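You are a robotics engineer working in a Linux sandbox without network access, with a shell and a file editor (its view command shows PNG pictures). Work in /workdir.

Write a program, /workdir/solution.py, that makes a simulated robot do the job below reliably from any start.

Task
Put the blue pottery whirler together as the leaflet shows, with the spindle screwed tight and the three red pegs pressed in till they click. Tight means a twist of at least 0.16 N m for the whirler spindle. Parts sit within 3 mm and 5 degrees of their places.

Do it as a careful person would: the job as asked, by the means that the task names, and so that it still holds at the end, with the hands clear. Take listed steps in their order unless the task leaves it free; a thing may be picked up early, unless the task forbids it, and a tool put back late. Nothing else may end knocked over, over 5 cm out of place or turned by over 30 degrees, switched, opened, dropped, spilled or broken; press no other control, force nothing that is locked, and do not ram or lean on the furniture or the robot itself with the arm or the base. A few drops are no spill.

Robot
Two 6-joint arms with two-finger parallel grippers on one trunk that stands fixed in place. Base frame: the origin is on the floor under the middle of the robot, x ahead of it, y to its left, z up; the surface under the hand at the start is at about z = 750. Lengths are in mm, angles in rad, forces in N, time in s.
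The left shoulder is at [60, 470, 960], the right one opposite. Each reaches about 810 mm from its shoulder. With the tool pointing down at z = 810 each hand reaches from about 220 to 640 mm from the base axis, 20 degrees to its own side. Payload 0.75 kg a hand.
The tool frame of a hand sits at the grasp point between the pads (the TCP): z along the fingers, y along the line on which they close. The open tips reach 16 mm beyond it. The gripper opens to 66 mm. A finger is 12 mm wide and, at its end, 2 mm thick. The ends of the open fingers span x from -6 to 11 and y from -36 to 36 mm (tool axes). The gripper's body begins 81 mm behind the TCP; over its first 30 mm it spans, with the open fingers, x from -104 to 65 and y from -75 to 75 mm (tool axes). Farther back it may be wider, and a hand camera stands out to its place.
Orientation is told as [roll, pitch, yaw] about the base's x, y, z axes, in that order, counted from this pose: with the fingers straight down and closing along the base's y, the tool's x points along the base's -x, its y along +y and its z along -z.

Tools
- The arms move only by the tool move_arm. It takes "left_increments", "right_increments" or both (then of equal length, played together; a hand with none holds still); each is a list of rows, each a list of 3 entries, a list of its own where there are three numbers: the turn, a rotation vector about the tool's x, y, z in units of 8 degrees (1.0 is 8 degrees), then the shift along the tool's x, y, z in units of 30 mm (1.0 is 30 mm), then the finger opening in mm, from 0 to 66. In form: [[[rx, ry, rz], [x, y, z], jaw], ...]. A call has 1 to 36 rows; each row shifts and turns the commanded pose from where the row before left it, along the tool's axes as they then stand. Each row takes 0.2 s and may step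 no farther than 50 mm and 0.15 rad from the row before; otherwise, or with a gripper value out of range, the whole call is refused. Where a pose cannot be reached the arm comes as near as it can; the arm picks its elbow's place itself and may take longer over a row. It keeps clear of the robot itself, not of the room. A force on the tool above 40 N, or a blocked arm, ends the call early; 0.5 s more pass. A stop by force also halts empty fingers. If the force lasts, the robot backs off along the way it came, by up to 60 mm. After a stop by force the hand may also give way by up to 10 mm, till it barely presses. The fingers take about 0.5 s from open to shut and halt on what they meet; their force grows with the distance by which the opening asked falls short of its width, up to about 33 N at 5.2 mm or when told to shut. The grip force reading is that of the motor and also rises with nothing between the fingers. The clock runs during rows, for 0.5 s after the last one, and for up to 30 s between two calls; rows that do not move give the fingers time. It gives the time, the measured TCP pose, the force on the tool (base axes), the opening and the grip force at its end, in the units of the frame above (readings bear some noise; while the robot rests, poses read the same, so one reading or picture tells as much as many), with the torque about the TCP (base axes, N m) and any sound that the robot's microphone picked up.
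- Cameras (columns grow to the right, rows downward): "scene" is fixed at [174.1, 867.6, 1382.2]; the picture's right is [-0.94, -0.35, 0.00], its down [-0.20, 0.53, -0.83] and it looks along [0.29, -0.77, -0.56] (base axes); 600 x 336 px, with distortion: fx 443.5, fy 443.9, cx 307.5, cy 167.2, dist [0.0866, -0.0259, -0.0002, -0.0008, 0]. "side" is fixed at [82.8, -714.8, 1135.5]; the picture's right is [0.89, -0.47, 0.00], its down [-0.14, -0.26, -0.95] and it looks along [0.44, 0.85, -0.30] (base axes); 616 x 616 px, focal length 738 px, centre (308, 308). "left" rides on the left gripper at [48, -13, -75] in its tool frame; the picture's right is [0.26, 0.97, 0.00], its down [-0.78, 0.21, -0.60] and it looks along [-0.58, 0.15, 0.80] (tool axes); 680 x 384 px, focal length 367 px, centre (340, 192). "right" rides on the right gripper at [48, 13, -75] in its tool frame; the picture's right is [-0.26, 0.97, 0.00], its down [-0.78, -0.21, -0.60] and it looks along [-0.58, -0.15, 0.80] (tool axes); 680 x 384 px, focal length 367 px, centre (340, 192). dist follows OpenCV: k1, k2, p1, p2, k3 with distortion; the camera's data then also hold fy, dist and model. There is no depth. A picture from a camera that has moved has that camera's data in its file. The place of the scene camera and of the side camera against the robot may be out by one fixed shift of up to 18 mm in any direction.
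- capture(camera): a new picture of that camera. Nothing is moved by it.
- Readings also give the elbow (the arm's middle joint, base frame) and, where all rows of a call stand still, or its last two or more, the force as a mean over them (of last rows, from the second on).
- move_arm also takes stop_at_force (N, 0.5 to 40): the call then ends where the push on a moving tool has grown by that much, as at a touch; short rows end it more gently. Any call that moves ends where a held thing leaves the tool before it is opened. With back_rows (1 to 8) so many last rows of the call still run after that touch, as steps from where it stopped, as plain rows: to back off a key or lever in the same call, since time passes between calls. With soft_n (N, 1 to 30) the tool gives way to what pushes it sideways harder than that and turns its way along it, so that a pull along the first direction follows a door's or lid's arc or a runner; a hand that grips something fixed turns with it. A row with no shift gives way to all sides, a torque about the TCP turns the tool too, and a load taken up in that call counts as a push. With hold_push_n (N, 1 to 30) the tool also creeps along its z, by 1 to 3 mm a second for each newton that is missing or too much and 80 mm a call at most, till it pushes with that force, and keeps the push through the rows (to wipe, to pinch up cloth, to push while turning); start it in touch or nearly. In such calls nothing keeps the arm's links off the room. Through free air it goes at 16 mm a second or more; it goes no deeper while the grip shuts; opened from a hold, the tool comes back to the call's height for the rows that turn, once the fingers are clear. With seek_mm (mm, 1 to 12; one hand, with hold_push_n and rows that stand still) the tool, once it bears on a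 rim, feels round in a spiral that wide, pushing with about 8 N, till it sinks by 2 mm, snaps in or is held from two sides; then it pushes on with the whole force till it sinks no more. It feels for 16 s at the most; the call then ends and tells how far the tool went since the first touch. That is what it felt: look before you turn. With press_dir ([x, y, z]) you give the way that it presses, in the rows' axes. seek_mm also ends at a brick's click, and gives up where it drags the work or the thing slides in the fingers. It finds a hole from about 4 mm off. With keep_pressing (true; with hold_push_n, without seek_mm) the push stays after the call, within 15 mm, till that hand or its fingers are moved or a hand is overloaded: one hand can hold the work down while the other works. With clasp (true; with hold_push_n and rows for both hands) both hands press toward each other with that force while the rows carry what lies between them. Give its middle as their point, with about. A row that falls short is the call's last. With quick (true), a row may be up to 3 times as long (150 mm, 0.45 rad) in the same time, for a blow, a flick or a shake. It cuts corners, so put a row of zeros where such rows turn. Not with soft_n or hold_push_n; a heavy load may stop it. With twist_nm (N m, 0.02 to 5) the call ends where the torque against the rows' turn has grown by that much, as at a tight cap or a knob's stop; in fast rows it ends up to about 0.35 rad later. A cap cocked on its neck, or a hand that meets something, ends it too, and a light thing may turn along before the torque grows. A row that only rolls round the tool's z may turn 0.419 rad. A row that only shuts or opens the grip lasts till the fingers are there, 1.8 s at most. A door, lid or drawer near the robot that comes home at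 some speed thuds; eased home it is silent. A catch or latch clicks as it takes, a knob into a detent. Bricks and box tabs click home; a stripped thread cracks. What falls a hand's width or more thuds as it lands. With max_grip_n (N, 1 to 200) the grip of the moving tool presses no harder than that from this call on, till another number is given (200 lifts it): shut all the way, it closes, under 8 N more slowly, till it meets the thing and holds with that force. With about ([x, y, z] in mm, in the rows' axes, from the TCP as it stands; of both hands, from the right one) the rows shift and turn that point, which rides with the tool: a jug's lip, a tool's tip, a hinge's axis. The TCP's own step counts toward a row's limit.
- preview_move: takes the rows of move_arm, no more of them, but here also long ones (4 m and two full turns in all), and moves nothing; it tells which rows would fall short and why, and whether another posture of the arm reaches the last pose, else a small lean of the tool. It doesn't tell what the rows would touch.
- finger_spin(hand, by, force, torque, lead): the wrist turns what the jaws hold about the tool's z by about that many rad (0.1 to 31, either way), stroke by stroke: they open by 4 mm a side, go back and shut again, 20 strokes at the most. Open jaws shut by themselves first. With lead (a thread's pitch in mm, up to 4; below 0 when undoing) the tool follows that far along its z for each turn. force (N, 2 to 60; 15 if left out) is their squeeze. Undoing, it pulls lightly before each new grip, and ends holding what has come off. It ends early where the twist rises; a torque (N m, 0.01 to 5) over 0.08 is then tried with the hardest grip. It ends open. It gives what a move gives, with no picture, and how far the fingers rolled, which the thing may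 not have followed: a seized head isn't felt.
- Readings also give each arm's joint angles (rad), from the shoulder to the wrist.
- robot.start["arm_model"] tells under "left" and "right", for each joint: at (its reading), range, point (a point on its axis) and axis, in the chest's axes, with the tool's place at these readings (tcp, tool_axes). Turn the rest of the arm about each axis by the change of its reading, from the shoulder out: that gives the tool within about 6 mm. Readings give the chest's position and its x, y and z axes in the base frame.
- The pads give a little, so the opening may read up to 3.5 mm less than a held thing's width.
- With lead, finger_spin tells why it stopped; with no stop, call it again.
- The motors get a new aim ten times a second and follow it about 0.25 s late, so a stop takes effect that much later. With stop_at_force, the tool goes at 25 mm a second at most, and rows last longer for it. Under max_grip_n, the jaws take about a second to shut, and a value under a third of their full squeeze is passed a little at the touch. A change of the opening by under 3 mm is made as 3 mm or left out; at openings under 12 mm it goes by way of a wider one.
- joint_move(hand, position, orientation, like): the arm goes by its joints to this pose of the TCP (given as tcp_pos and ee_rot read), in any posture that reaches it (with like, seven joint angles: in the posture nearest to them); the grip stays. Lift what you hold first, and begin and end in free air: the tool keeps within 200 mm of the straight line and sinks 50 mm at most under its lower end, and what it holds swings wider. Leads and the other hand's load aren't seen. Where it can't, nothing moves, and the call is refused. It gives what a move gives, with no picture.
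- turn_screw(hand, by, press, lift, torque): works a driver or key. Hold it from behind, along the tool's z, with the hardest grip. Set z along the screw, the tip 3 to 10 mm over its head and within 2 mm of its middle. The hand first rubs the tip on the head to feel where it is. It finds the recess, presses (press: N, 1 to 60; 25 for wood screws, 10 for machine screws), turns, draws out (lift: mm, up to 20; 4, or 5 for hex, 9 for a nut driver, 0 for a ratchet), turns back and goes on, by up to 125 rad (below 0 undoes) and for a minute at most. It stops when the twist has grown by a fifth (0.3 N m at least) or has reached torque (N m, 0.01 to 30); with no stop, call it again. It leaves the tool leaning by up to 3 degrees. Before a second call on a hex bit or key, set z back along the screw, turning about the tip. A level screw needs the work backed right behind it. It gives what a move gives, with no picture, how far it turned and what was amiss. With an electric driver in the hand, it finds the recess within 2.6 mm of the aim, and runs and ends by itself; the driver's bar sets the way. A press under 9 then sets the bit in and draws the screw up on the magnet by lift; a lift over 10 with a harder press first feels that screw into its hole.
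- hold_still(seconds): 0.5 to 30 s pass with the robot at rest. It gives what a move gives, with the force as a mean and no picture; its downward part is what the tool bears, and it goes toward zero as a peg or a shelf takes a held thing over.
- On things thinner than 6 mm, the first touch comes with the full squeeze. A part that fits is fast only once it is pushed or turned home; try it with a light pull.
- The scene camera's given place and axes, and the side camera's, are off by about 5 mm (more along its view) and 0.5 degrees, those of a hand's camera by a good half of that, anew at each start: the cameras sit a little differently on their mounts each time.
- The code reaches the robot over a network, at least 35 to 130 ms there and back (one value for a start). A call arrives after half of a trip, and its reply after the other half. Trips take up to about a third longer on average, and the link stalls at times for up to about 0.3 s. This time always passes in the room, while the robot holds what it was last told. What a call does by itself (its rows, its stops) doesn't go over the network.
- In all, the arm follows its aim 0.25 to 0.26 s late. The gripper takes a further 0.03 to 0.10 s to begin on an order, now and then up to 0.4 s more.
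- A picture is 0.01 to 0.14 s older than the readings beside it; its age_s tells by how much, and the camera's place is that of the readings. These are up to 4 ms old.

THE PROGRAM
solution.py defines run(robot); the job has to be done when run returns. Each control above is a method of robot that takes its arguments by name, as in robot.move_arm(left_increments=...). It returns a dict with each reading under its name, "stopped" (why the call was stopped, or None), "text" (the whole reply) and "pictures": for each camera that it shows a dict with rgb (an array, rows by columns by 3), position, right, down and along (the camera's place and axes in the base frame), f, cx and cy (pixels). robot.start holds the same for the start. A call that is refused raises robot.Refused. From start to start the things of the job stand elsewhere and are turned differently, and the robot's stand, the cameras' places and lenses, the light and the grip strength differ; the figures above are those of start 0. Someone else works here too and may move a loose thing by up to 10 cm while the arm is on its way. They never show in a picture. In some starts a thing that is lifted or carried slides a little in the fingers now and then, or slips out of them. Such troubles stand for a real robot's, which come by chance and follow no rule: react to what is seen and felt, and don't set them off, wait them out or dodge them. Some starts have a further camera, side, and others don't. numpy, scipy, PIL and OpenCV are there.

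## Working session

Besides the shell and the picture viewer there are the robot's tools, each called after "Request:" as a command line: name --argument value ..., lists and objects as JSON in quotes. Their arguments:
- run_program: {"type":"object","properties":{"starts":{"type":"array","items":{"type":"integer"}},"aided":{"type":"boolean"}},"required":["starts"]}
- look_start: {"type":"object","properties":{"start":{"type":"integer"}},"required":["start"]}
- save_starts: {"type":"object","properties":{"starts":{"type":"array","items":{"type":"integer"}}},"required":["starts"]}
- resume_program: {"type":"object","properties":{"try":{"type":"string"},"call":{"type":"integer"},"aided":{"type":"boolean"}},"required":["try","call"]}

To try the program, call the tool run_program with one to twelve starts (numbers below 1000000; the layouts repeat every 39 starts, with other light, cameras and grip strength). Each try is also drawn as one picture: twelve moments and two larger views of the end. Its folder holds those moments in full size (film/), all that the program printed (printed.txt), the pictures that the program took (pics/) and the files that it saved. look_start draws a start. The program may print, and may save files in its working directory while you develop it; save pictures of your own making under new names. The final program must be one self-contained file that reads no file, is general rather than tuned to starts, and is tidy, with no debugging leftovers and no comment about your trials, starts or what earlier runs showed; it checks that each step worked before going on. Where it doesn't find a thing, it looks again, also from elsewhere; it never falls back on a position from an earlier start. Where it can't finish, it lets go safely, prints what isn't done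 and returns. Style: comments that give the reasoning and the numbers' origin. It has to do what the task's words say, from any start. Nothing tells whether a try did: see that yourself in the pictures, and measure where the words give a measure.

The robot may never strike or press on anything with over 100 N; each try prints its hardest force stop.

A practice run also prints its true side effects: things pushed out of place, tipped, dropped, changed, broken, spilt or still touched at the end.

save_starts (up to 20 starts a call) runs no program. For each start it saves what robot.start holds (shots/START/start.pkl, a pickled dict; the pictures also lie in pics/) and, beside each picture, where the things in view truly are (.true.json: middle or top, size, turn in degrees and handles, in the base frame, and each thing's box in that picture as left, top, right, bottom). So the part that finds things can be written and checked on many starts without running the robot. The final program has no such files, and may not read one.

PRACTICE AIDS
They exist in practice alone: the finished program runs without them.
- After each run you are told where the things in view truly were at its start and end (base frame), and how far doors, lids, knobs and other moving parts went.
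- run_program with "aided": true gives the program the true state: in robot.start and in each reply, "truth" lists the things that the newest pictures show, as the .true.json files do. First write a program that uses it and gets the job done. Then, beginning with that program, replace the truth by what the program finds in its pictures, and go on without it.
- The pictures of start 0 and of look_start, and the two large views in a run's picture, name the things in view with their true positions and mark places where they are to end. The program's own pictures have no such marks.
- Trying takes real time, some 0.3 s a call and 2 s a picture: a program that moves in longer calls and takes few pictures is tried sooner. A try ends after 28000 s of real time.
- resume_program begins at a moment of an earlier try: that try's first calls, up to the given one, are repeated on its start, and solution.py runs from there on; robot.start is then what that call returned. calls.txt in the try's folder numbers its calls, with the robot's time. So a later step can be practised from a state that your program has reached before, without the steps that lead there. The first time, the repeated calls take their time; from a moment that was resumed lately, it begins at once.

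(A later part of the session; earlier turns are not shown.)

```bash
cd /workdir && cat src/p6*
```

```text
# ------------------------------------------- looking: calibration and search

WORK_AREA = 220, 300  # The parts are laid out up to this far in x and y from a point just right of the foot.


def area(step, *heights):
    """Places all over the stretch that the hands can reach, on the table or this high over it."""
    return grid(np.arange(200, 760, step), np.arange(-400, 580, step), TABLE + np.array(heights or [0]))


def ray(pixel):
    """A pixel's direction in a hand camera's frame."""
    return unit(np.r_[np.array(pixel) - (340, 192), 367.4])


def resting(shape):
    """How well a part's pose is known from the top it rests on, before a fit; the spindle lies at a slant."""
    return doubt({PEG: [10, 10, 1.5, 0.7, 0.7, 15], SPINDLE: [10, 10, 1.5, 5, 5, 15]}.get(shape, [10, 10, 0.7, 0.5, 0.5, 15]))


class Eyes:
    """Moves the hands about to look: calibrates the arms and finds the parts."""

    def __init__(self, robot):
        self.robot, self.room = robot, Room(unknown=HEAD_TOP + 10, wall=540.0)
        self.left, self.right = self.arms = Arm(robot, 'left'), Arm(robot, 'right')
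        self.left.other, self.right.other = self.right, self.left
        self.views = [View(robot.start['pictures'][arm.name], arm) for arm in self.arms]
        self.optics = self.views[0]  # Both cameras are built alike, so any view tells what another would show.
        self.foot, self.work_area = None, area(10).mean(0)
        self.chance = np.random.default_rng(0)

    def travel(self, arm, goal):
        """Take the arm to a posture; the other one waits out of the way."""
        for mover, target in ((arm.other, PARKED), (arm, goal)):
            if np.abs(mover.q - target).max() > (0.06 if mover is not arm else 0.001):
                if mover.adrift and not mover.load and self.room.clearance(mover, mover.q[None], mover.width)[0] > 15:
                    mover.anchor()
                route = self.room.route(mover, target)
                if route is None:
                    raise Trouble(f'no free way for the {mover.name} hand')
                mover.go(*route)

    def look(self, arm):
        view = View(self.robot.capture(camera=arm.name)['pictures'][arm.name], arm)
        self.views = self.views[-30:] + [view]
        return view

    def stands(self, arm, target, distances, steepest=90, flattest=40, count=1500):
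        """Random postures in which the target shows between the open fingertips."""
        pick = self.chance.uniform
        aim = ray((340, 125))
        cameras = (shift(target) @ turn(Z, pick(-np.pi, np.pi, count))
                   @ turn(Y, (90 - pick(flattest, steepest, count)) * DEG) @ shift(np.outer(pick(*distances, count), Z))
                   @ turn(Z, pick(-np.pi, np.pi, count)) @ FINGERS_DOWN @ turn(np.cross(aim, Z)))
        q = arm.solve(cameras @ inv(arm.lens()))
        return q[arm.leeway(q) > 0.03]

    def go_to_best(self, arm, postures, costs, margin=20.0):
        """Go to the cheapest of the postures that is clear and can be got to; an empty hand opens there."""
        order = np.argsort(costs)[:400]
        for first in range(0, len(order), 40):
            batch = postures[order[first:first + 40]]
            for goal in batch[self.room.clearance(arm, batch, OPEN, arm.load) > margin][:4]:
                if self.room.route(arm, goal) is not None:
                    self.travel(arm, goal)
                    if arm.jaw != OPEN and not arm.load:
                        arm.grip(OPEN)
                    return True
        return False

    # The fingertips give each camera's place on its hand, and the foot, seen from
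    # several sides, gives the joints' zeros: in truth it stays where it is.

    def see_fingers(self, arm, view):
        """The middle of the open fingertips in the camera's frame."""
        view.free[:] = 1
        guess = best_poses([view], OpenFingers, view.tool[None], grid(*[spread(12, 2)] * 3), 1.5, 1)[0][1]
        fit = Fit(OpenFingers, guess, [view], doubt([5, 5, 5, 0.3, 0.3, 0.3]), 2)
        if fit.match < 0.5:
            return None
        arm.error[6:9] += (spot(view.tool) - spot(fit.pose)) @ view.tool[:3, :3]
        return carry(inv(view.camera) @ fit.pose, FINGERTIP * Z[None])[0]

    def see_foot(self, view):
        """The foot's fit in a view whose place may still be centimetres off, or None."""
        loose = doubt([30, 30, 30, 5, 5, 0.1])
        fits = [Fit(FOOT, pose, [view], loose, 6)
                for height in (-20, -7, 7, 20) for _, pose in scan([view], [view.free], FOOT, area(6, height), 6)[:1]]
        fits = [fit for fit in fits if fit.match > 0.4 and fit.tint > 0.45 and fit.visible > 0.45]
        if not fits:
            return None
        # The dome's outline fits nearly as well at other tilts, so those are tried too.
        best = max(fits, key=lambda fit: fit.match * fit.visible ** 0.3)
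        fits = [Fit(FOOT, nudge(best.pose, np.r_[0, 0, 0, tilt]), [view], loose, 4) for tilt in circle(3 * DEG, 0, 4)]
        best = max(fits + [best], key=lambda fit: fit.match)
        return best if best.match > 0.68 else None

    def adjust(self, tips, sightings):
        """Least squares for both arms' errors and the foot's place; gives the covariance and each sighting's misfit."""
        size = len(ERROR_SIZES)
        scales = np.r_[ERROR_SIZES, ERROR_SIZES, 100, 100]
        owners, q, seen, weights = (np.array(column) for column in zip(*sightings))

        def misfits(state):
            values, rows, feet = state * scales, [state[:-2]], seen.copy()
            for arm, error in zip(self.arms, (values[:size], values[size:-2])):
                if tips[arm] is not None:
                    rows.append((carry(arm.lens(error), tips[arm][None])[0] - FINGERTIP * Z) / 0.35)
                if arm in owners:
                    feet[owners == arm] = arm.camera(q[owners == arm], error) @ seen[owners == arm]
            off = np.c_[spot(feet) - np.r_[values[-2:], TABLE], -feet[:, 1, 2], feet[:, 0, 2]]
            return np.concatenate(rows + [(weights @ off[..., None]).ravel()])

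        state = np.r_[self.left.error, self.right.error, self.foot.middle[:2]] / scales
        for _ in range(5):
            misfit = misfits(state)
            slopes = np.array([misfits(state + 1e-4 * step) - misfit for step in np.eye(len(state))]).T / 1e-4
            trust = 1 / (1 + (misfit / 4) ** 2)  # A poor sighting must not drag the rest along.
            covariance = inv(slopes.T @ (slopes * trust[:, None]) + 1e-6 * np.eye(len(state)))
            state -= covariance @ slopes.T @ (trust * misfit)
        values = state * scales
        self.left.error, self.right.error = values[:size], values[size:-2]
        self.foot.pose = shift(np.r_[values[-2:], TABLE])
        return covariance * np.outer(scales, scales), norm(misfit[-5 * len(q):].reshape(-1, 5), axis=1)

    def telling_stands(self, arm, covariance):
        """Postures to see the foot from, and how little each would tell about this arm."""
        size = len(ERROR_SIZES)
        own = np.r_[np.arange(size) + (size if arm is self.right else 0), -2, -1]
        q = self.stands(arm, self.foot.middle, (215, 400), flattest=28, count=5000)[:500]
        seen = inv(arm.camera(q)) @ self.foot.pose
        slopes = [between(self.foot.pose, arm.camera(q, arm.error + 1e-3 * step) @ seen) / 1e-3 / step.sum()
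                  for step in np.diag(ERROR_SIZES)]
        slopes = np.stack(slopes + [np.tile(-axis, (len(q), 1)) for axis in np.eye(6)[:2]], 2)
        noise = np.outer(norm(spot(seen), axis=1) / 250, [0.4, 0.4, 0.6, 0.3 * DEG, 0.3 * DEG])
        slopes = slopes[:, :5] / noise[..., None]
        gain = np.linalg.slogdet(np.eye(5) + slopes @ covariance[np.ix_(own, own)] @ slopes.transpose(0, 2, 1))[1]
        return q, 0.15 * np.abs(q - arm.q).max(1) - gain

    def calibrate(self):
        self.learn_wood()
        tips = {arm: self.see_fingers(arm, view) for arm, view in zip(self.arms, self.views)}
        for _ in range(3):
            self.learn_wood()
            self.find_foot()
            if self.sight_foot(tips):
                return self.learn_wood()
            # Sightings that keep disagreeing mean that the foot was moved meanwhile.
            self.views = [self.look(arm) for arm in self.arms]
            for arm in self.arms:
                arm.error = np.r_[np.zeros(6), arm.error[6:9], np.zeros(9)]
        raise Trouble('the arms could not be calibrated on the foot')

    def sight_foot(self, tips, wanted=8):
        """Gather sightings till each arm has enough that agree; tells whether it has."""
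        sightings, covariance = [], np.diag(np.r_[ERROR_SIZES, ERROR_SIZES, 30, 30] ** 2)
        for _ in range(3 * wanted + 2):
            counts = {arm: sum(sighting[0] is arm for sighting in sightings) for arm in self.arms}
            arm = self.right if counts[self.right] < wanted else self.left
            if counts[arm] >= wanted:
                return True
            # At first the hand may be 30 mm from where it seems to be.
            if not self.go_to_best(arm, *self.telling_stands(arm, covariance), margin=45 if counts[arm] < 2 else 22):
                break
            view = self.look(arm)
            fit = self.see_foot(view)
            if fit:
                sightings.append((arm, view.q, inv(view.camera) @ fit.pose, self.weights(fit, view)))
                covariance, misfits = self.adjust(tips, sightings)
                TRACE('calib', arm, fit, misfits.max())
                if counts[arm] >= 4 and misfits.max() > 7:  # Five errors of size 1 make about 2.2.
                    del sightings[misfits.argmax()]
                    covariance, _ = self.adjust(tips, sightings)
        return False

    @staticmethod
    def weights(fit, view):
        """What turns a sighting's errors in place and tilt into independent ones of size 1."""
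        # Edges are good to about half a pixel; the joints' readings to 0.15 mm and 0.05 degrees.
        covariance = inv(fit.knowledge / 0.5 ** 2 + doubt([30, 30, 30, 5, 5, 0.1]))[:5, :5]
        sight = spot(fit.pose) - view.eye
        covariance[:3, :3] += (0.15 ** 2 + (0.05 * DEG * norm(sight)) ** 2) * np.eye(3) + np.outer(sight, sight) / 1e6
        covariance[3:, 3:] += (0.15 * DEG) ** 2 * np.eye(2)
        return inv(np.linalg.cholesky(covariance))

    def learn_wood(self):
        """Bring the views up to date, and take the table's colour in each camera from them."""
        for view in self.views:
            view.place()
        for arm in self.arms:
            tints = np.hstack([view.wood() for view in self.views if view.arm is arm])
            if tints.shape[1] > 50:
                arm.wood = np.median(tints, 1)

    def find_foot(self):
        """The foot roughly, from the newest pictures or else from further ones."""
        self.room.things, self.room.wall = [], 540.0
        views = self.views
        for _ in range(14):
            fits = [fit for fit in map(self.see_foot, views) if fit]
            if fits:
                place = spot(max(fits, key=lambda fit: fit.match * fit.visible).pose)
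                self.foot = Thing(FOOT, shift(np.r_[place[:2], TABLE]))
                # The leaflet cannot stand nearer than the foot's far rim.
                self.room.things, self.room.wall, self.work_area = [self.foot], place[0] + 80, place - 40 * Y
                return
            views = [self.explore(self.views, area(10), self.work_area)]
        raise Trouble('the foot is nowhere to be seen')

    def explore(self, views, wanted, centre):
        """Take the picture that shows most of those wanted places which the views have not, first near centre."""
        def shown(camera, mask):
            # A place counts only if a part on it would show whole, from near and steep enough.
            local = carry(inv(camera), wanted + 10 * Z)
            inland = cv2.distanceTransform(np.pad(mask[1:-1, 1:-1], 1), cv2.DIST_L2, 3)
            room = self.optics.look_up(inland, self.optics.pixels(local)) * local[..., 2] / self.optics.focal
            distance = norm(local, axis=-1)
            return np.clip(room / 30, 0, 1) * (distance < 500) * (spot(camera)[..., 2:] - TABLE > 0.6 * distance)

        large = [thing for thing in self.room.things if thing.shape in (FOOT, HEAD, LEAFLET)]
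        need = (Room(large).distance(wanted + 20 * Z, table=False) > 0) / (1 + (apart(wanted, centre) / 400) ** 2)
        need *= np.where((np.abs(wanted - self.work_area)[:, :2] < WORK_AREA).all(1), 1, 0.03)
        for view in views:
            bare = view.look_up(view.beside(large), view.project(wanted + 10 * Z))
            need *= 1 - (0.2 + 0.55 * bare) * shown(view.camera, view.free)
        options = []
        for arm in self.arms:
            targets = wanted[self.chance.choice(len(wanted), 2000, p=(need + 1e-9) / (need + 1e-9).sum())]
            q = self.stands(arm, targets, (300, 440), flattest=45, count=2000)[:150]
            if len(q):
                cameras = arm.camera(q)
                gain = shown(cameras, self.optics.between_fingers(arm)) @ need
                for view in views[-3:]:  # Only views from different sides tell a part's height.
                    gain *= 1 - 0.4 * np.exp(-(norm(spot(cameras) - view.eye, axis=1) / 130) ** 2)
                # A hand that holds something is better left at rest.
                options.append((-gain / (1 + 0.05 * np.abs(q - arm.q).max(1) + 2 * bool(arm.load)), q, arm))
        for costs, q, arm in sorted(options, key=lambda option: option[0].min()):
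            if self.go_to_best(arm, q, costs):
                return self.look(arm)
        raise Trouble('no place to look from')

    def find_leaflet(self):
        places = grid(self.foot.middle[0] + np.arange(80, 340, 8), np.arange(-250, 450, 12), [TABLE])
        poses = turn(Z, SHEET.headings) @ LEANING
        for _ in range(4):
            guess = best_poses(self.views, SHEET, poses, places, 7, 1)[0][1]
            fit = Fit(SHEET, guess, self.views, doubt([20, 20, 1, 0.5, 0.5, 5]), 10)
            TRACE('leaflet', fit)
            if fit.match > 0.4 and fit.tint > 0.45:
                self.room.things.append(Thing(LEAFLET, fit.pose))
                return
            self.explore([], places[places[:, 0] < self.foot.middle[0] + 230][::5], self.foot.middle)
        raise Trouble('the leaflet is nowhere to be seen')

    def search(self, shape, views, places, count):
        """Up to count new parts of this shape that two or more of the views agree on."""
        known = [thing for thing in self.room.things if thing.shape is not BOARD]
        hiding = known if places[:, 2].max() == TABLE or shape is HEAD else []
        masks = [view.beside(hiding) for view in views]
        step, levels, candidates = STEPS[shape], np.unique(places[:, 2]), []
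        guesses = []
        for score, guess in scan(views, masks, RIM if shape is HEAD else shape, places, step):
            if score > 0.45 and all(norm((spot(guess) - spot(other)) / [14, 14, 6]) > 1 for other in guesses):
                guesses.append(guess)
        guesses = guesses[:2 + (count + 1) * len(levels)]
        # Which way round a pin lies shows only in the finer search.
        if shape in (PEG, SPINDLE):
            guesses += [guess @ (END_FOR_END if shape is PEG else turn(X, np.pi)) for guess in guesses]
        for guess in guesses:
            body = carry(guess, shape.skin)
            best = showing_best(views, masks, body, 3)
            if len(best) < 2:
                continue
            # The search is done again, finer, in the views that show just this place.
            headings = shape.headings
            if shape in (PEG, SPINDLE):
                headings = np.arctan2(guess[1, 2], guess[0, 2]) + spread(10, 5) * DEG
            place = np.r_[spot(guess)[:2], levels[np.abs(levels - body[:, 2].min()).argmin()]]
            score, guess = best_poses(best, shape, shape.poses(headings), place + grid(*[spread(3 * step, 2)] * 2, [0]), 1.8, 1)[0]
            fit = Fit(shape, guess, [view.past(hiding) for view in best], resting(shape))
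            # The cameras' places are a little off; a part that nearly rests on its top does rest on it.
            off = between(guess, fit.pose)
            rests = abs(off[2]) < 3.2 and abs(lean(fit.pose) - lean(guess)) < 4 * DEG
            thing = Thing(shape, nudge(guess, off * [1, 1, 0, 0, 0, 1]) if rests else fit.pose)
            # Someone may have moved it meanwhile, so the newest picture of the place must agree.
            latest = Fit(shape, fit.pose, [max(showing_best(views, masks, body, 8), key=views.index).past(hiding)], resting(shape))
            TRACE('search', score, fit, len(best), rests, latest)
            if fit.match > 0.42 and score + fit.match > 1.12 and fit.tint > 0.5 and latest.match + latest.tint > 0.8:
                candidates.append((score + fit.worth, thing))
        found = []
        # A part also fits fairly well a little farther along the line of sight, so the best fits go first.
        for _, thing in sorted(candidates, key=lambda candidate: -candidate[0]):
            if all(other.distance(carry(thing.pose, shape.skin)).min() > -4 and norm(other.middle - thing.middle) > 14
                   and (other.shape is not shape or shape not in THICKNESS or apart(other.middle, thing.middle) > 30)
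                   for other in known + found):
                found.append(thing)
        return found[:count]

    def search_fallen(self, shape, views, places):
        """The best fit of a part that lies on a known thing, leans or stands on end, its middle near places; or None."""
        known = Room([thing for thing in self.room.things if thing.shape is not LEAFLET])
        # Known parts of its own kind would lend it their colour and edges.
        twins = [thing for thing in known.things if thing.shape is shape or {shape, thing.shape} <= set(THICKNESS)]
        views = [view.past(twins) for view in views]
        masks, step, fits = [view.free for view in views], STEPS[shape] + 1, []
        gaps = np.minimum(known.distance(places, table=False), places[:, 2] - TABLE)
        places = places[(gaps > 0.35 * (shape.high - shape.low).min()) & (gaps < shape.radius)]
        for _, guess in scan(views, masks, RIM if shape is HEAD else shape, places, step, fallen=True)[:16]:
            best = showing_best(views, masks, carry(guess, shape.skin), 3)
            middle = carry(guess, shape.middle[None])[0]
            if len(best) < 2 or any(norm(thing.middle - middle) < 11 for thing in known.things):
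                continue
            spins = turn(Z, {HEAD: HEAD.headings[::2], SPINDLE: around(24)[:4]}.get(shape, [0.0]))
            tilts = turn(np.r_[[0 * Z], circle(7 * DEG, 0, 6)])
            poses = (guess @ shift(shape.middle) @ tilts[:, None] @ spins @ shift(-shape.middle)).reshape(-1, 4, 4)
            _, guess = best_poses(best, shape, poses, grid(*[spread(step, step / 2)] * 3), 1.5, 1)[0]
            fit = Fit(shape, guess, best, doubt([10, 10, 10, 15, 15, 15]))
            body = carry(fit.pose, shape.skin)
            gap = min(known.distance(body, table=False).min(), body[:, 2].min() - TABLE)
            TRACE('fallen', fit, gap)
            # It has to touch what bears it, and cannot be sunk in it.
            if -4 < gap < 5 and fit.tint > 0.5 and fit.visible > 0.5:
                fits.append(fit)
        return max(fits, key=lambda fit: fit.match, default=None)

    def find_board(self, ring, views):
        """The board's pose, from a ring that sits on one of its posts; or None."""
        poses = (turn(Z, BOARD.headings)[:, None] @ shift(-POSTS)).reshape(-1, 4, 4)
        place = np.r_[spot(ring.pose)[:2], TABLE + POST_TOP]
        views = showing_best(views, [view.free for view in views], place + circle(60, 0, 12), 4)
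        scores = np.mean([view.rate(BOARD, poses, place[None], 3)[:, 0] for view in views], 0)
        fits = [Fit(BOARD, shift(place) @ poses[k], views, resting(BOARD), 4) for k in np.argsort(-scores)[:5]]
        fit = max(fits, key=lambda fit: fit.match)
        TRACE('board', scores.max(), fit)
        return fit.pose if fit.match > 0.35 else None

    def survey(self):
        """Look about till every part is found."""
        room = self.room
        if not room.of(LEAFLET):
            self.find_leaflet()
        for attempt in range(10):
            for _ in range(3):
                self.explore(self.views, area(12), self.work_area)
            # Older pictures are at odds with newer ones if something was moved.
            views = self.views[-9:] if attempt % 3 == 2 else self.views
            for shape, count in PARTS.items():
                heights = [0] if shape not in THICKNESS else [POST_TOP] if attempt < 2 else RING_LEVELS
                if len(room.of(shape)) < count:
                    room.things += self.search(shape, views, area(STEPS[shape], *heights), count - len(room.of(shape)))
            for ring in filter(on_post, room.things):
                pose = None if room.of(BOARD) else self.find_board(ring, views)
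                room.things += [] if pose is None else [Thing(BOARD, pose)]
            if room.of(BOARD) and all(len(room.of(shape)) == count for shape, count in PARTS.items()):
                room.unknown = 25.0
                return
        raise Lost('not all parts could be found')

    def look_for(self, shape, heights, near, tall=HEAD_TOP, fallen=False):
        """Look about, round near and then farther, for one more part of this shape; gives its pose and the views."""
        views, unknown = [], self.room.unknown
        self.room.unknown = tall + 10
        try:
            for turn_number, reach in enumerate((125, 125, 125, 220, 400, 900, 900)):
                wanted, places = area(12), area(STEPS[shape], *heights)
                for _ in range(2 if reach < 300 else 4):
                    views.append(self.explore(views, wanted[apart(wanted, near) < reach], near))
                found = self.search(shape, views, places[apart(places, near) < reach], 1)
                if not found and fallen and turn_number:
                    places = area(STEPS[shape] + 1, *np.arange(4, 150, STEPS[shape] + 1))
                    fit = self.search_fallen(shape, views, places[apart(places, near) < min(reach, 260)])
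                    found = [fit] if fit and fit.match > 0.62 - 0.03 * turn_number else []
                if found:
                    return found[0].pose, views
        finally:
            self.room.unknown = unknown
        raise Lost(f'the {shape.name} is nowhere to be seen')


def on_post(thing):
    return thing.shape in THICKNESS and abs(spot(thing.pose)[2] - TABLE - POST_TOP) < 3.5 and lean(thing.pose) < 5 * DEG


PARTS = {HEAD: 1, PEG: 3, WASHER: 2, BALL_RING: 1, SPINDLE: 1}
STEPS = {FOOT: 6, HEAD: 5, SPINDLE: 4, PEG: 3, WASHER: 3, BALL_RING: 3}  # The search's grid for each part.
RING_LEVELS = [0, BOARD_TOP, POST_TOP]
```

```bash
cd /workdir && cat src/p8*
```

```text
# ------------------------------------------------------ taking and laying down

ASTRAY = 5.5  # A load that is this far beside where it was aimed has slid off, not in.


class Hands(Eyes):
    """Takes parts up, lowers them onto things and lets them go."""

    def line(self, arm, goal, pace=20.0, **options):
        """Move the tool straight to a pose."""
        start = arm.pose
        step = between(start, goal)
        shares = np.linspace(0, 1, 2 + int(norm(step[:3]) / 28))[1:]
        arm.go(arm.solve(nudge(start, np.outer(shares, step))), pace, **options)

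    def besides(self, thing):
        return [other for other in self.room.things if other is not thing]

    @staticmethod
    def refit(thing, view, reach=8.0, turns=(0.0,), prior=None):
        """Fit a standing or lying part to a new view, near where it was."""
        poses = nudge(thing.pose, np.outer(turns, np.eye(6)[5]))
        offsets = grid(spread(reach, 1.3), spread(reach, 1.3), [0])
        guess = best_poses([view], thing.shape, poses, offsets, 1.2, 1)[0][1]
        return Fit(thing.shape, guess, [view], resting(thing.shape) if prior is None else prior, 2)

    def grasp(self, arm, thing, hold, spin):
        """Look at a part from close by and grip it."""
        arm.jaw = OPEN
        arm.shunned.append(thing.pose @ spin @ hold.entry)  # Till it has worked.
        self.travel(arm, arm.solve(thing.pose @ spin @ hold.entry @ LAST_LOOK))
        turns = spread(12, 6) * DEG if thing.shape in (PEG, SPINDLE, HEAD) else [0.0]
        view = self.look(arm).past([peg for peg in self.room.of(PEG) if peg is not thing])
        fit = self.refit(thing, view, turns=turns)
        TRACE('before', thing, fit)
        if thing.shape is PEG and self.refit(Thing(PEG, fit.pose @ END_FOR_END), view, 2).worth > fit.worth:
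            raise Missing(thing, 'seems to lie the other way round')
        if fit.match < 0.5 or fit.tint < 0.45:
            raise Missing(thing)
        thing.pose = fit.pose if thing.shape is HEAD else aligned(fit.pose, thing.pose)
        goal = thing.pose @ spin @ hold.entry
        arm.jaw = hold.jaw
        self.line(arm, goal @ shift(-18 * Z))
        miss = arm.settle(goal @ shift(-14 * Z), hold.pad, 1.3)
        TRACE('near', miss[:3])
        self.line(arm, goal @ shift(-1 * Z), 8, free=False)
        miss = arm.settle(goal, hold.pad, 1.3, tries=4, free=False)
        TRACE('at', miss[:3], arm.force)
        if norm(miss[:3]) > 4.5:
            raise Trouble(f'the fingers are held up on their way to the {thing.shape.name}')
        arm.grip(0, 4)
        TRACE('gripped', arm.width, between(arm.pose, goal)[:3], arm.force)
        self.room.things.remove(thing)
        # Where the hand has missed its aim, the part lies off it the other way, except between the pads.
        off = spot(inv(arm.pose) @ goal) * [1, 0, 1]
        arm.load, arm.hold, arm.bare_sag = Thing(thing.shape, shift(off) @ inv(spin @ hold.tool)), hold, arm.sag
        arm.load.part, arm.clicked = thing, False
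        if not self.holds(arm):
            self.let_go(arm, thing.pose)
            raise Missing(thing, 'is not between the fingers')
        arm.shunned.pop()

    def take(self, arm, thing, hold, spin):
        self.grasp(arm, thing, hold, spin)
        self.line(arm, shift(55 * Z) @ arm.pose)
        TRACE('lifted', arm.width, arm.force, arm.sag * 1000)
        self.check_grip(arm)

    @staticmethod
    def holds(arm):
        # The pads give by up to 3.5, and a hexagon may turn from its corners onto its flats.
        return -7 < arm.width - arm.hold.thickness < 3.5

    def check_grip(self, arm):
        if not self.holds(arm):
            raise Trouble(f'the {arm.load.shape.name} has slipped')

    def see_load(self, arm, view):
        """Fit the held part to a view; tells whether it has moved. It can only slide or swing between the pads."""
        load, pad, views = arm.load, arm.hold.pad, [view]
        swings = view.tool @ shift(pad) @ turn(Y, spread(20, 4) * DEG) @ shift(-pad) @ load.pose
        rolls = turn(Z, spread(30, 10) * DEG if load.shape is SPINDLE else [0.0])
        offsets = grid(spread(9, 1), [0], spread(7.5, 1.5)) @ view.tool[:3, :3].T
        if load.shape is PEG:
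            # Seen end on, a peg is easily mixed up with the bosses and pegs behind it, so its red edges count twice.
            alone = view.past(self.room.of(PEG), load=False)
            views = [alone, alone.only('red')]
        fits = [Fit(load.shape, guess, views, doubt([3, 0.5, 3, 1, 6, 1], view.tool), 1.5)
                for _, guess in best_poses(views, load.shape, (swings[:, None] @ rolls).reshape(-1, 4, 4), offsets, 0.8, 5)]
        # Mostly it sits as before, so a fit that asks for a change has to be the better by that much.
        before = view.tool @ load.pose
        fits.append(Fit(load.shape, before, views, doubt([0.02] * 6), 1.5))
        fit = max(fits, key=lambda fit: fit.worth - norm(between(before, fit.pose) / np.repeat([100, 2], 3)))
        TRACE('load', load, inv(view.tool) @ fit.pose, fit)
        if fit.match < 0.45 or (load.shape is PEG and fit.tint < 0.75):
            raise Trouble(f'the {load.shape.name} does not lie in the fingers as it should')
        load.pose = view.load.pose = inv(view.tool) @ fit.pose
        return norm(spot(fit.pose) - spot(before)) > 2.5 or fit.pose[:3, 2] @ before[:3, 2] < np.cos(4 * DEG)

    def best_put(self, arm, places):
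        """The one of places that the load is best put at, spun as suits the hand."""
        count = 3 if arm.load.shape is HEAD else 72
        costs, spins = best_spins(arm, count, places, [inv(arm.load.pose)], [arm.hold.jaw], self.room.things)
        if np.isinf(costs.min(initial=np.inf)):
            raise Trouble(f'no way to put the {arm.load.shape.name} down')
        return places[costs.argmin()] @ spins[costs.argmin(), 0]

    @staticmethod
    def hover(arm, place, point, within):
        """Bring a point of the load to where place has it, or a little over or under."""
        miss = arm.settle(place @ inv(arm.load.pose), carry(arm.load.pose, point[None])[0], within, height=0.35)
        TRACE('hover', miss)

    @staticmethod
    def feel_in(arm, place, point):
        """Lower a point of the load plumb into an opening that it meets at place; gives its offset from there.

        Where the rim holds it up, it feels round in a spiral with a push of a few newtons;
        about 7 N would swing it in the pads. Under a push the arm slides outward more readily
        than inward, so it starts a millimetre toward its shoulder.
        """
        held, inward = carry(arm.load.pose, point[None]), unit((spot(arm.shoulder) - spot(place)) * [1, 1, 0])

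        def offset():
            return (carry(arm.pose, held) - carry(place, point[None]))[0]

        here, plumb, stalls, probes = offset(), inward, 0, 0
        # The spindle comes to rest on its thread, only 2 deep.
        while here[2] > -4.5 and norm(here[:2]) < ASTRAY and stalls < {SPINDLE: 3, PEG: 7}.get(arm.load.shape, 12):
            probe = (0.9 + 0.17 * probes) * carry(turn(Z, 150 * DEG * (stalls - 1)), inward[None])[0] * bool(probes)
            across = (plumb + probe - here) * [1, 1, 0]
            push = (1.5 + 0.15 * stalls) * bool(stalls)
            arm.steer(held[0], across - (1.5 if stalls else 3) * Z, push * (unit(probe) - Z))
            before, here = here, offset()
            if here[2] > before[2] - 0.6:
                stalls, probes = stalls + 1, probes + (here[2] < 3)
            elif probes:
                plumb, probes = here if here[2] < -0.5 else plumb, 0
            TRACE('dip', here, probe[:2], arm.force, arm.width)
        return here

    def lower(self, arm, place, low, step=4.0):
        """Step the load straight down till it is at low over its place or sinks no more; gives its height."""
        def height():
            return spot(arm.pose @ arm.load.pose)[2] - spot(place)[2]

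        stalls = 0
        while height() > low and stalls < 3:
            before = height()
            # A stalled step is repeated a little longer, which pushes a few newtons harder.
            aim = max(before - step, low - 2) - 1.5 * stalls
            self.line(arm, shift(aim * Z) @ place @ inv(arm.load.pose), 10, free=False)
            stalls = stalls + 1 if height() > before - 0.7 else 0
            TRACE('lower', spot(arm.pose @ arm.load.pose) - spot(place), arm.force, arm.width, arm)
        return height()

    def let_go(self, arm, pose):
        """Open the fingers, note the part at pose, and back off along the tool."""
        thing, tool = arm.load.part, arm.pose
        arm.grip(arm.hold.jaw, 4)
        thing.pose, arm.load, arm.sag = pose, None, arm.bare_sag
        self.room.things.append(thing)
        TRACE('released', between(tool, arm.pose)[:3])
        self.line(arm, tool @ shift(-24 * Z), 12)
        arm.jaw = OPEN
        self.line(arm, tool @ LAST_LOOK)

    def lay_down(self, arm, rests):
        """Lay the load on the table, in the handiest of these poses."""
        try:
            rest = self.best_put(arm, rests)
        except Trouble:  # The fingertips reach below the part, so it has to fall the last bit.
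            rest = self.best_put(arm, shift(7 * Z) @ rests)
        arm.shunned.append(rest @ inv(arm.load.pose))
        self.travel(arm, arm.solve(shift(50 * Z) @ rest @ inv(arm.load.pose)))
        self.line(arm, shift(14 * Z) @ rest @ inv(arm.load.pose))
        self.lower(arm, rest, 0.0, 7)
        arm.shunned.pop()
        off = spot(arm.pose @ arm.load.pose) - spot(rest)
        self.let_go(arm, shift(np.r_[off[:2], spot(rests[0] - rest)[2]]) @ rest)

    def empty(self, arm):
        """Lay down whatever the hand still holds; how that sits in the fingers is no longer sure."""
        if arm.load:
            self.lay_down(arm, shift(2 * Z) @ free_places(self.arms, self.room.things, arm.load.shape))

    def back_off(self, arm):
        """After trouble, draw a hand back into the open; gives the part that has slipped out of it, if any."""
        arm.grip(arm.jaw, 2)
        gone = None
        if arm.load and (arm.width < 3 or arm.load.shape is FOOT):
            gone, held = arm.load.part, arm.pose @ arm.load.pose
            gone.pose = shift(spot(held) - spot(gone.pose)) @ gone.pose
            arm.load, arm.sag = None, arm.bare_sag
        if not arm.load and arm.jaw == 0:
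            arm.grip(min(arm.width + 14, OPEN))
        for _ in range(2):
            if self.room.clearance(arm, arm.q[None], arm.width, arm.load)[0] < 14:
                # A load may be on the shaft or in a hole; empty fingers leave the way they came.
                goal = shift(40 * Z) @ arm.pose if arm.load else arm.pose @ shift(-35 * Z)
                if arm.leeway(arm.solve(goal)) > -0.1:
                    self.line(arm, goal, 12)
        return gone
```

```bash
cd /workdir && sed -n 1,300p src/p9*
```

```text
# -------------------------------------------------------------------- the job

# Heights over the table in the finished whirler: each part rests on the one below.
SPINDLE_SEAT = FOOT_TOP - HEX_BOTTOM
SPINDLE_START = SPINDLE_SEAT + 7  # Where the thread begins to take.
SHAFT_TOP = SPINDLE_SEAT + SPINDLE_TOP
HEAD_SEAT = SPINDLE_SEAT + HEX_TOP + 2 * THICKNESS[WASHER] + THICKNESS[BALL_RING]


class Job(Hands):
    """The steps of the leaflet."""

    def __init__(self, robot):
        super().__init__(robot)
        self.stack = []  # The parts that are on the foot.
        self.head = None  # The head, once it is among them.
        self.astray = []  # Parts that have to be found again.
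        self.undone = ['spindle screwed tight', 'first washer', 'ball ring', 'second washer', 'head',
                       'first peg', 'second peg', 'third peg']

    def seat(self, height):
        return shift(spot(self.foot.pose) + height * Z)

    def look_at_whirler(self, arm, near=None):
        """Look at the whirler past whatever the hand holds, from a posture near this one if one is given."""
        for attempt in range(4):
            mark = self.head or self.foot
            if near is None or attempt % 2:
                q = self.stands(arm, mark.middle + 25 * Z, (170, 260), 60, 25, 3000)
            else:
                q = near + self.chance.normal(size=(3000, 6)) * 75 / LEVERS
                q = q[arm.leeway(q) > 0.02]
            optics, cameras = self.optics, arm.camera(q)
            pixels = optics.pixels(carry(inv(cameras), carry(mark.pose, mark.shape.skin[::2])))
            shown = optics.look_up(optics.between_fingers(arm, arm.width if arm.load else OPEN, arm.load), pixels).mean(1)
            sight = spot(cameras) - mark.middle
            costs = (-4 * shown + norm(sight, axis=1) / 150 + np.abs(unit(sight)[:, 2] - 0.75) * 2
                     + np.abs((q - (arm.q if near is None else near)) * LEVERS).max(1) / 250)
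            for view in self.views[-2:]:  # What one picture has left in doubt, another from there would too.
                costs += 0.8 * np.exp(-(norm(spot(cameras) - view.eye, axis=1) / 60) ** 2)
            if not self.go_to_best(arm, q, costs):
                raise Trouble('no place to see the whirler from')
            view = self.look(arm)
            if self.see_whirler(view):
                return view
            if attempt or not arm.load:  # A load may just have been in the way.
                self.find_whirler()
        raise Trouble('the whirler does not show clearly')

    def see_whirler(self, view):
        """Bring the places of the foot and all that is on it up to date, if the view shows it."""
        if self.head:
            fit = self.refit(self.head, view.past([]), 6, spread(60, 3) * DEG, doubt([10, 10, 1.5, 1, 1, 15]))
        else:
            level = Thing(FOOT, shift(np.r_[self.foot.middle[:2], TABLE]))
            fit = self.refit(level, view.past(self.stack), 6)
        TRACE('whirler', self.head or self.foot, fit)
        seen = fit.match > 0.5 and fit.tint > 0.45 and fit.match * fit.visible > 0.11
        if seen:
            self.move_whirler(fit.pose)
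            # The head looks the same after a third of a turn, but for the pegs that are in.
            pegs = np.reshape([part.middle for part in self.stack if part.shape is PEG], (-1, 3))
            poses = fit.pose @ turn(Z, around(3))
            red = view.look_up(view.colour('red'), view.project(carry(poses @ inv(fit.pose), pegs)), 0.3).sum(1)
            if red.max() > red[0] + 0.8:
                self.move_whirler(poses[red.argmax()])
        return seen

    def move_whirler(self, pose):
        """Note that the whirler's widest part has this pose."""
        mark = self.head or self.foot
        step = between(mark.pose, pose) * [1, 1, 1, 0, 0, mark is self.head]
        change = nudge(mark.pose, step) @ inv(mark.pose)
        for thing in [self.foot] + self.stack:
            thing.pose = (change if thing.shape in (HEAD, PEG) else shift(step[:3])) @ thing.pose

    def find_whirler(self):
        mark, things = self.head or self.foot, self.room.things
        self.room.things = [thing for thing in things if thing not in [self.foot] + self.stack]
        try:
            tall = max(carry(thing.pose, thing.shape.skin)[:, 2].max() for thing in [self.foot] + self.stack) - TABLE
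            self.move_whirler(self.look_for(mark.shape, [HEAD_SEAT if self.head else 0], mark.middle, tall)[0])
        finally:
            self.room.things = things if self.foot in things else things + [self.foot]

    def fetch(self, thing, places):
        """Take a part in a grip that suits one of places, laying it down first if need be; gives the arm."""
        for _ in range(4):
            arm, hold, spin, rest = plan(self.arms, thing, places, self.besides(thing), self.besides(thing))
            self.take(arm, thing, hold, spin)
            if rest is None:
                return arm
            self.lay_down(arm, rest[None])
        raise Trouble(f'no good grip on the {thing.shape.name}')

    def insert(self, arm, places, entry, point):
        """Start the load into or onto the whirler, which its point meets entry above one of places.

        Gives that place, and how far the load has gone in.
        """
        for _ in range(4):
            place = self.best_put(arm, places())
            view = self.look_at_whirler(arm, arm.solve(shift((entry + 40) * Z) @ place @ inv(arm.load.pose)))
            self.check_grip(arm)
            self.see_load(arm, view)
            place = self.best_put(arm, places())
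            arm.shunned.append(place @ inv(arm.load.pose))
            self.travel(arm, arm.solve(shift((entry + 22) * Z) @ place @ inv(arm.load.pose)))
            self.hover(arm, shift((entry + 10) * Z) @ place, point, 2.0)
            # One picture of both from here leaves out what the calibration has missed.
            view = self.look(arm)
            self.check_grip(arm)
            if self.see_load(arm, view) and arm.load.shape is SPINDLE:
                continue  # It has slid, and against the foot its mirroring sides show too faintly to say how.
            mark = self.head or self.foot
            group = Group([mark] + [thing for thing in [self.foot] + self.stack if thing is not mark])
            fit = Fit(group, mark.pose, [view.past([])], doubt([1, 1, 0.7, 0.2, 0.2, 2 if self.head else 0.01]), 1.5)
            TRACE('group', between(mark.pose, fit.pose) * [1, 1, 1, 57, 57, 57], fit.match, fit.visible)
            if fit.match > 0.4:
                place = fit.pose @ inv(mark.pose) @ place
            place = aligned(shift(spot(place)), arm.pose @ arm.load.pose)
            self.hover(arm, shift((entry + 4) * Z) @ place, point, 1.0)
            off = self.feel_in(arm, shift(entry * Z) @ place, point)
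            TRACE('inserted', entry, off)
            if -off[2] > {SPINDLE: 1, PEG: 1.5}.get(arm.load.shape, 2.5) and norm(off[:2]) < ASTRAY:
                arm.shunned.pop()
                # Sight and touch are about equally good, so the place is taken half way between them.
                return shift(off * [0.5, 0.5, 0]) @ place, -off[2]
            self.line(arm, shift(25 * Z) @ arm.pose, 12)
        raise Trouble(f'the {arm.load.shape.name} does not go into its place')

    def height_on_shaft(self, part, height, view):
        """How far over its seat at this height a view shows a ring or the head on the shaft, or None."""
        tilts = turn(np.r_[[0 * Z], circle(10 * DEG, 0, 6), circle(21 * DEG, 0, 10)]) if part.shape in THICKNESS else turn(Z, part.shape.headings)
        rises = grid([0], [0], np.arange(-1, SHAFT_TOP - height + 2))
        fits = [Fit(part.shape, guess, [view], doubt([1.5, 1.5, 2, 4, 4, 10]), 2)
                for _, guess in best_poses([view], part.shape, self.seat(height) @ tilts, rises, 1, 2)]
        fit = max(fits, key=lambda fit: fit.match)
        TRACE('on shaft', height, fit)
        rise = spot(fit.pose)[2] - spot(self.seat(height))[2]
        if fit.match < 0.5 or fit.tint < 0.45 or rise < -3.5:
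            return None
        part.pose = fit.pose
        return rise

    def comb_down(self, part, height):
        """Push a ring or the head that hangs on the shaft down to its seat, with a finger on each side."""
        arm, top = self.left, height + part.shape.high[2]
        arm.jaw = 23
        # If it hangs askew, one finger has to meet its high side.
        across = np.arctan2(part.pose[1, 2], part.pose[0, 2]) + np.array([-0.5, 0.5]) * np.pi
        tools = self.seat(top + FINGERTIP) @ turn(Z, across) @ FINGERS_DOWN @ shift(-PAD_X * X)
        goal = tools[np.abs(arm.solve(tools)[:, 5]).argmin()]
        rise = max(SHAFT_TOP, part.middle[2] - TABLE + part.shape.high[2]) - top + 10
        self.travel(arm, arm.solve(shift((rise + 25) * Z) @ goal))
        arm.settle(shift(rise * Z) @ goal, within=1.2)
        for left in np.arange(rise, -6, -6):
            self.line(arm, shift(left * Z) @ goal, 10, free=False)
        self.line(arm, shift((rise + 25) * Z) @ goal)

    def seated(self, part, height):
        """Look whether a ring or the head is on the shaft, and if so see that it is all the way down."""
        for attempt in range(4):
            others = self.besides(part)
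            self.room.things = others + [Thing(part.shape, self.seat(SHAFT_TOP))]
            try:
                q = self.stands(self.left, spot(self.seat(height + 20)), (150, 210) if part.shape in THICKNESS else (220, 280), 55, 25, 3000)
                if not self.go_to_best(self.left, q, np.abs((q - self.left.q) * LEVERS).max(1)):
                    raise Trouble('no place to see the whirler from')
            finally:
                self.room.things = others
            rise = self.height_on_shaft(part, height, self.look(self.left))
            if rise is not None and rise < 2.5:
                return True
            if rise is not None:
                self.room.things.append(part)
                self.comb_down(part, height)
            elif attempt:
                return False
        raise Lost(f'the {part.shape.name} is jammed on the shaft')

    def head_places(self):
        """The head is put on with no boss right behind the shaft, where the left hand reaches worst."""
        x, y, _ = spot(self.left.shoulder) - self.foot.middle
        return self.seat(HEAD_SEAT) @ turn(Z, np.arctan2(y, x) + np.array([0, 15, 30]) * DEG)

    def slip_on(self, part, height):
        """Slide a ring or the head down the shaft to this height."""
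        def places():
            return self.head_places() if part.shape is HEAD else self.seat(height)[None]

        if part not in self.stack:
            arm = self.fetch(part, places())
            entry = SHAFT_TOP - height
            place, depth = self.insert(arm, places, entry, 0 * Z)
            # A ring that has swung in the pads would only be wedged tighter by more pushing.
            left = entry - depth if depth < 4.5 else self.lower(arm, place, entry - 9)
            if left < entry - 8:
                left = self.lower(arm, place, 2, 12)
            TRACE('left', left)
            self.let_go(arm, shift(left * Z) @ place)
            rise = self.height_on_shaft(part, height, self.look(arm))
            if (left > 3 or rise is None or rise > 2.5) and not self.seated(part, height):
                raise Missing(part)
            self.note_on_whirler(part, height)

    def note_on_whirler(self, part, height):
        part.pose = aligned(self.seat(height), part.pose)
        self.room.things = self.besides(part) + [part]
        self.stack.append(part)
        if part.shape is HEAD:
            self.head = part

    def mount_place(self):
        """Where the foot must stand for the left hand to work on it from straight above."""
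        here, shoulder = spot(self.foot.pose), spot(self.left.shoulder)
        # With its wrist 400 over the table, the arm reaches 556 from the shoulder.
        if apart(here, shoulder) < 556:
            return here
        places = here + grid(spread(200, 8), spread(200, 8), [0])
        places = places[(np.abs(apart(places, shoulder) - 525) < 15) & (places[:, 0] > self.room.of(LEAFLET)[0].pose[0, 3] - 330)]
        ways = np.linspace(here, places, 12)[2:]
        # Small parts can be taken out of the way; the others must be passed by.
        large = Room([thing for thing in self.room.things if thing.shape in (BOARD, HEAD)])
        small = Room(self.room.of(PEG) + self.room.of(SPINDLE) + self.room.of(LEAFLET))
        tight = [np.maximum(need - room.distance(ways + height * Z, table=False), 0).max(0)
                 for room, height, need in ((large, 12, 85), (large, 33, 85), (small, 8, 85))]
        return places[(apart(places, here) + 20 * tight[0] + 20 * tight[1] + 0.5 * tight[2]).argmin()]

    def relay(self, part, places, later):
        """Move a part, if need be, to where it can be fetched for one of places when these things stand round it."""
        for _ in range(3):
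            arm, hold, spin, rest = plan(self.arms, part, places, self.besides(part), later)
            if rest is None:
                return
            self.take(arm, part, hold, spin)
            self.lay_down(arm, rest[None])

    def clear_way(self, place):
        """Move the spindle and the pegs out of the foot's way to place."""
        feet = [Thing(FOOT, pose) for pose in shift(np.linspace(spot(self.foot.pose), place, 5)[1:])]
        for part in self.room.of(PEG) + self.room.of(SPINDLE):
            if Room(feet).distance(carry(part.pose, part.shape.skin), table=False).min() < 8:
                places = place + (BOSSES + (HEAD_SEAT - PEG_SHOULDER) * Z if part.shape is PEG else [SPINDLE_START * Z])
                self.relay(part, shift(places), [thing for thing in self.besides(part) if thing is not self.foot] + feet)

    def ready_pegs(self):
        """The head on the whirler will bar the way to pegs behind it, so those are moved first."""
        head = Thing(HEAD, self.head_places()[1])
        for peg in self.room.of(PEG):
            later = [thing for thing in self.besides(peg) if thing.shape is not HEAD] + [head]
            self.relay(peg, head.pose @ shift(BOSSES - PEG_SHOULDER * Z), later)

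    def drag_foot(self, place):
        """The foot is too heavy to lift, but it slides when pulled by its boss with about 20 N."""
        arm, holds = self.left, HOLDS[FOOT]
        poses = shift(np.linspace(spot(self.foot.pose), place, 3))
        tools = poses[:, None, None] @ turn(Z, around(72)) @ np.array([hold.tool for hold in holds])[:, None]
        costs = effort(arm, tools, holds[0].jaw, self.besides(self.foot), 0.01).sum(0)
        how, spin = np.unravel_index(costs.argmin(), costs.shape)
        TRACE('drag', place, costs.min(), holds[how])
        if np.isinf(costs.min()):
            raise Trouble('no way to pull the foot within reach')
        self.grasp(arm, self.foot, holds[how], turn(Z, around(72)[spin]))
        goal = shift(place - spot(self.foot.pose)) @ arm.pose
        for _ in range(30):
            way = between(arm.pose, goal)
            if norm(way[:2]) < 8:
                break
            pull = arm.bend(15 * unit(way[:3] * [1, 1, 0]), arm.hold.pad)
            self.line(arm, nudge(goal, -way * [1, 1, 0, 0, 0, 0] * max(1 - 20 / norm(way[:2]), 0)), 6, free=False, bend=pull)
            TRACE('pull', between(arm.pose, goal)[:3], arm.force, arm.width)
            self.check_grip(arm)
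        self.line(arm, arm.pose, 6, free=False)
        self.let_go(arm, shift(np.r_[spot(arm.pose @ arm.load.pose)[:2], TABLE]))
        self.look_at_whirler(arm)

    def make_ready(self):
        for _ in range(4):
            place = self.mount_place()
            if apart(place, self.foot.middle) < 1:
                return
            self.clear_way(place)
            self.drag_foot(place)
        raise Trouble('the foot does not come within reach')

    def stand_spindle(self, spindle):
        """Set the spindle's thread into the foot's hole, where it stands by itself."""
        def places():
            return self.seat(SPINDLE_START)[None]

        arm = self.fetch(spindle, places())
        self.let_go(arm, self.insert(arm, places, FOOT_TOP - SPINDLE_TIP - SPINDLE_START, SPINDLE_TIP * Z)[0])
        self.stack.append(spindle)

    def height_in_foot(self, spindle, view):
        """Fit the spindle's height and the turn of its hexagon; gives how far it is from home, or None."""
        poses = self.seat(SPINDLE_SEAT) @ turn(Z, around(60)[:10])
        guess = best_poses([view], SPINDLE, poses, grid(spread(3, 1), spread(3, 1), np.arange(-1, 9.5)), 1, 1)[0][1]
        fit = Fit(SPINDLE, guess, [view], doubt([0.5, 0.5, 3, 2, 2, 10]), 1.5)
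```

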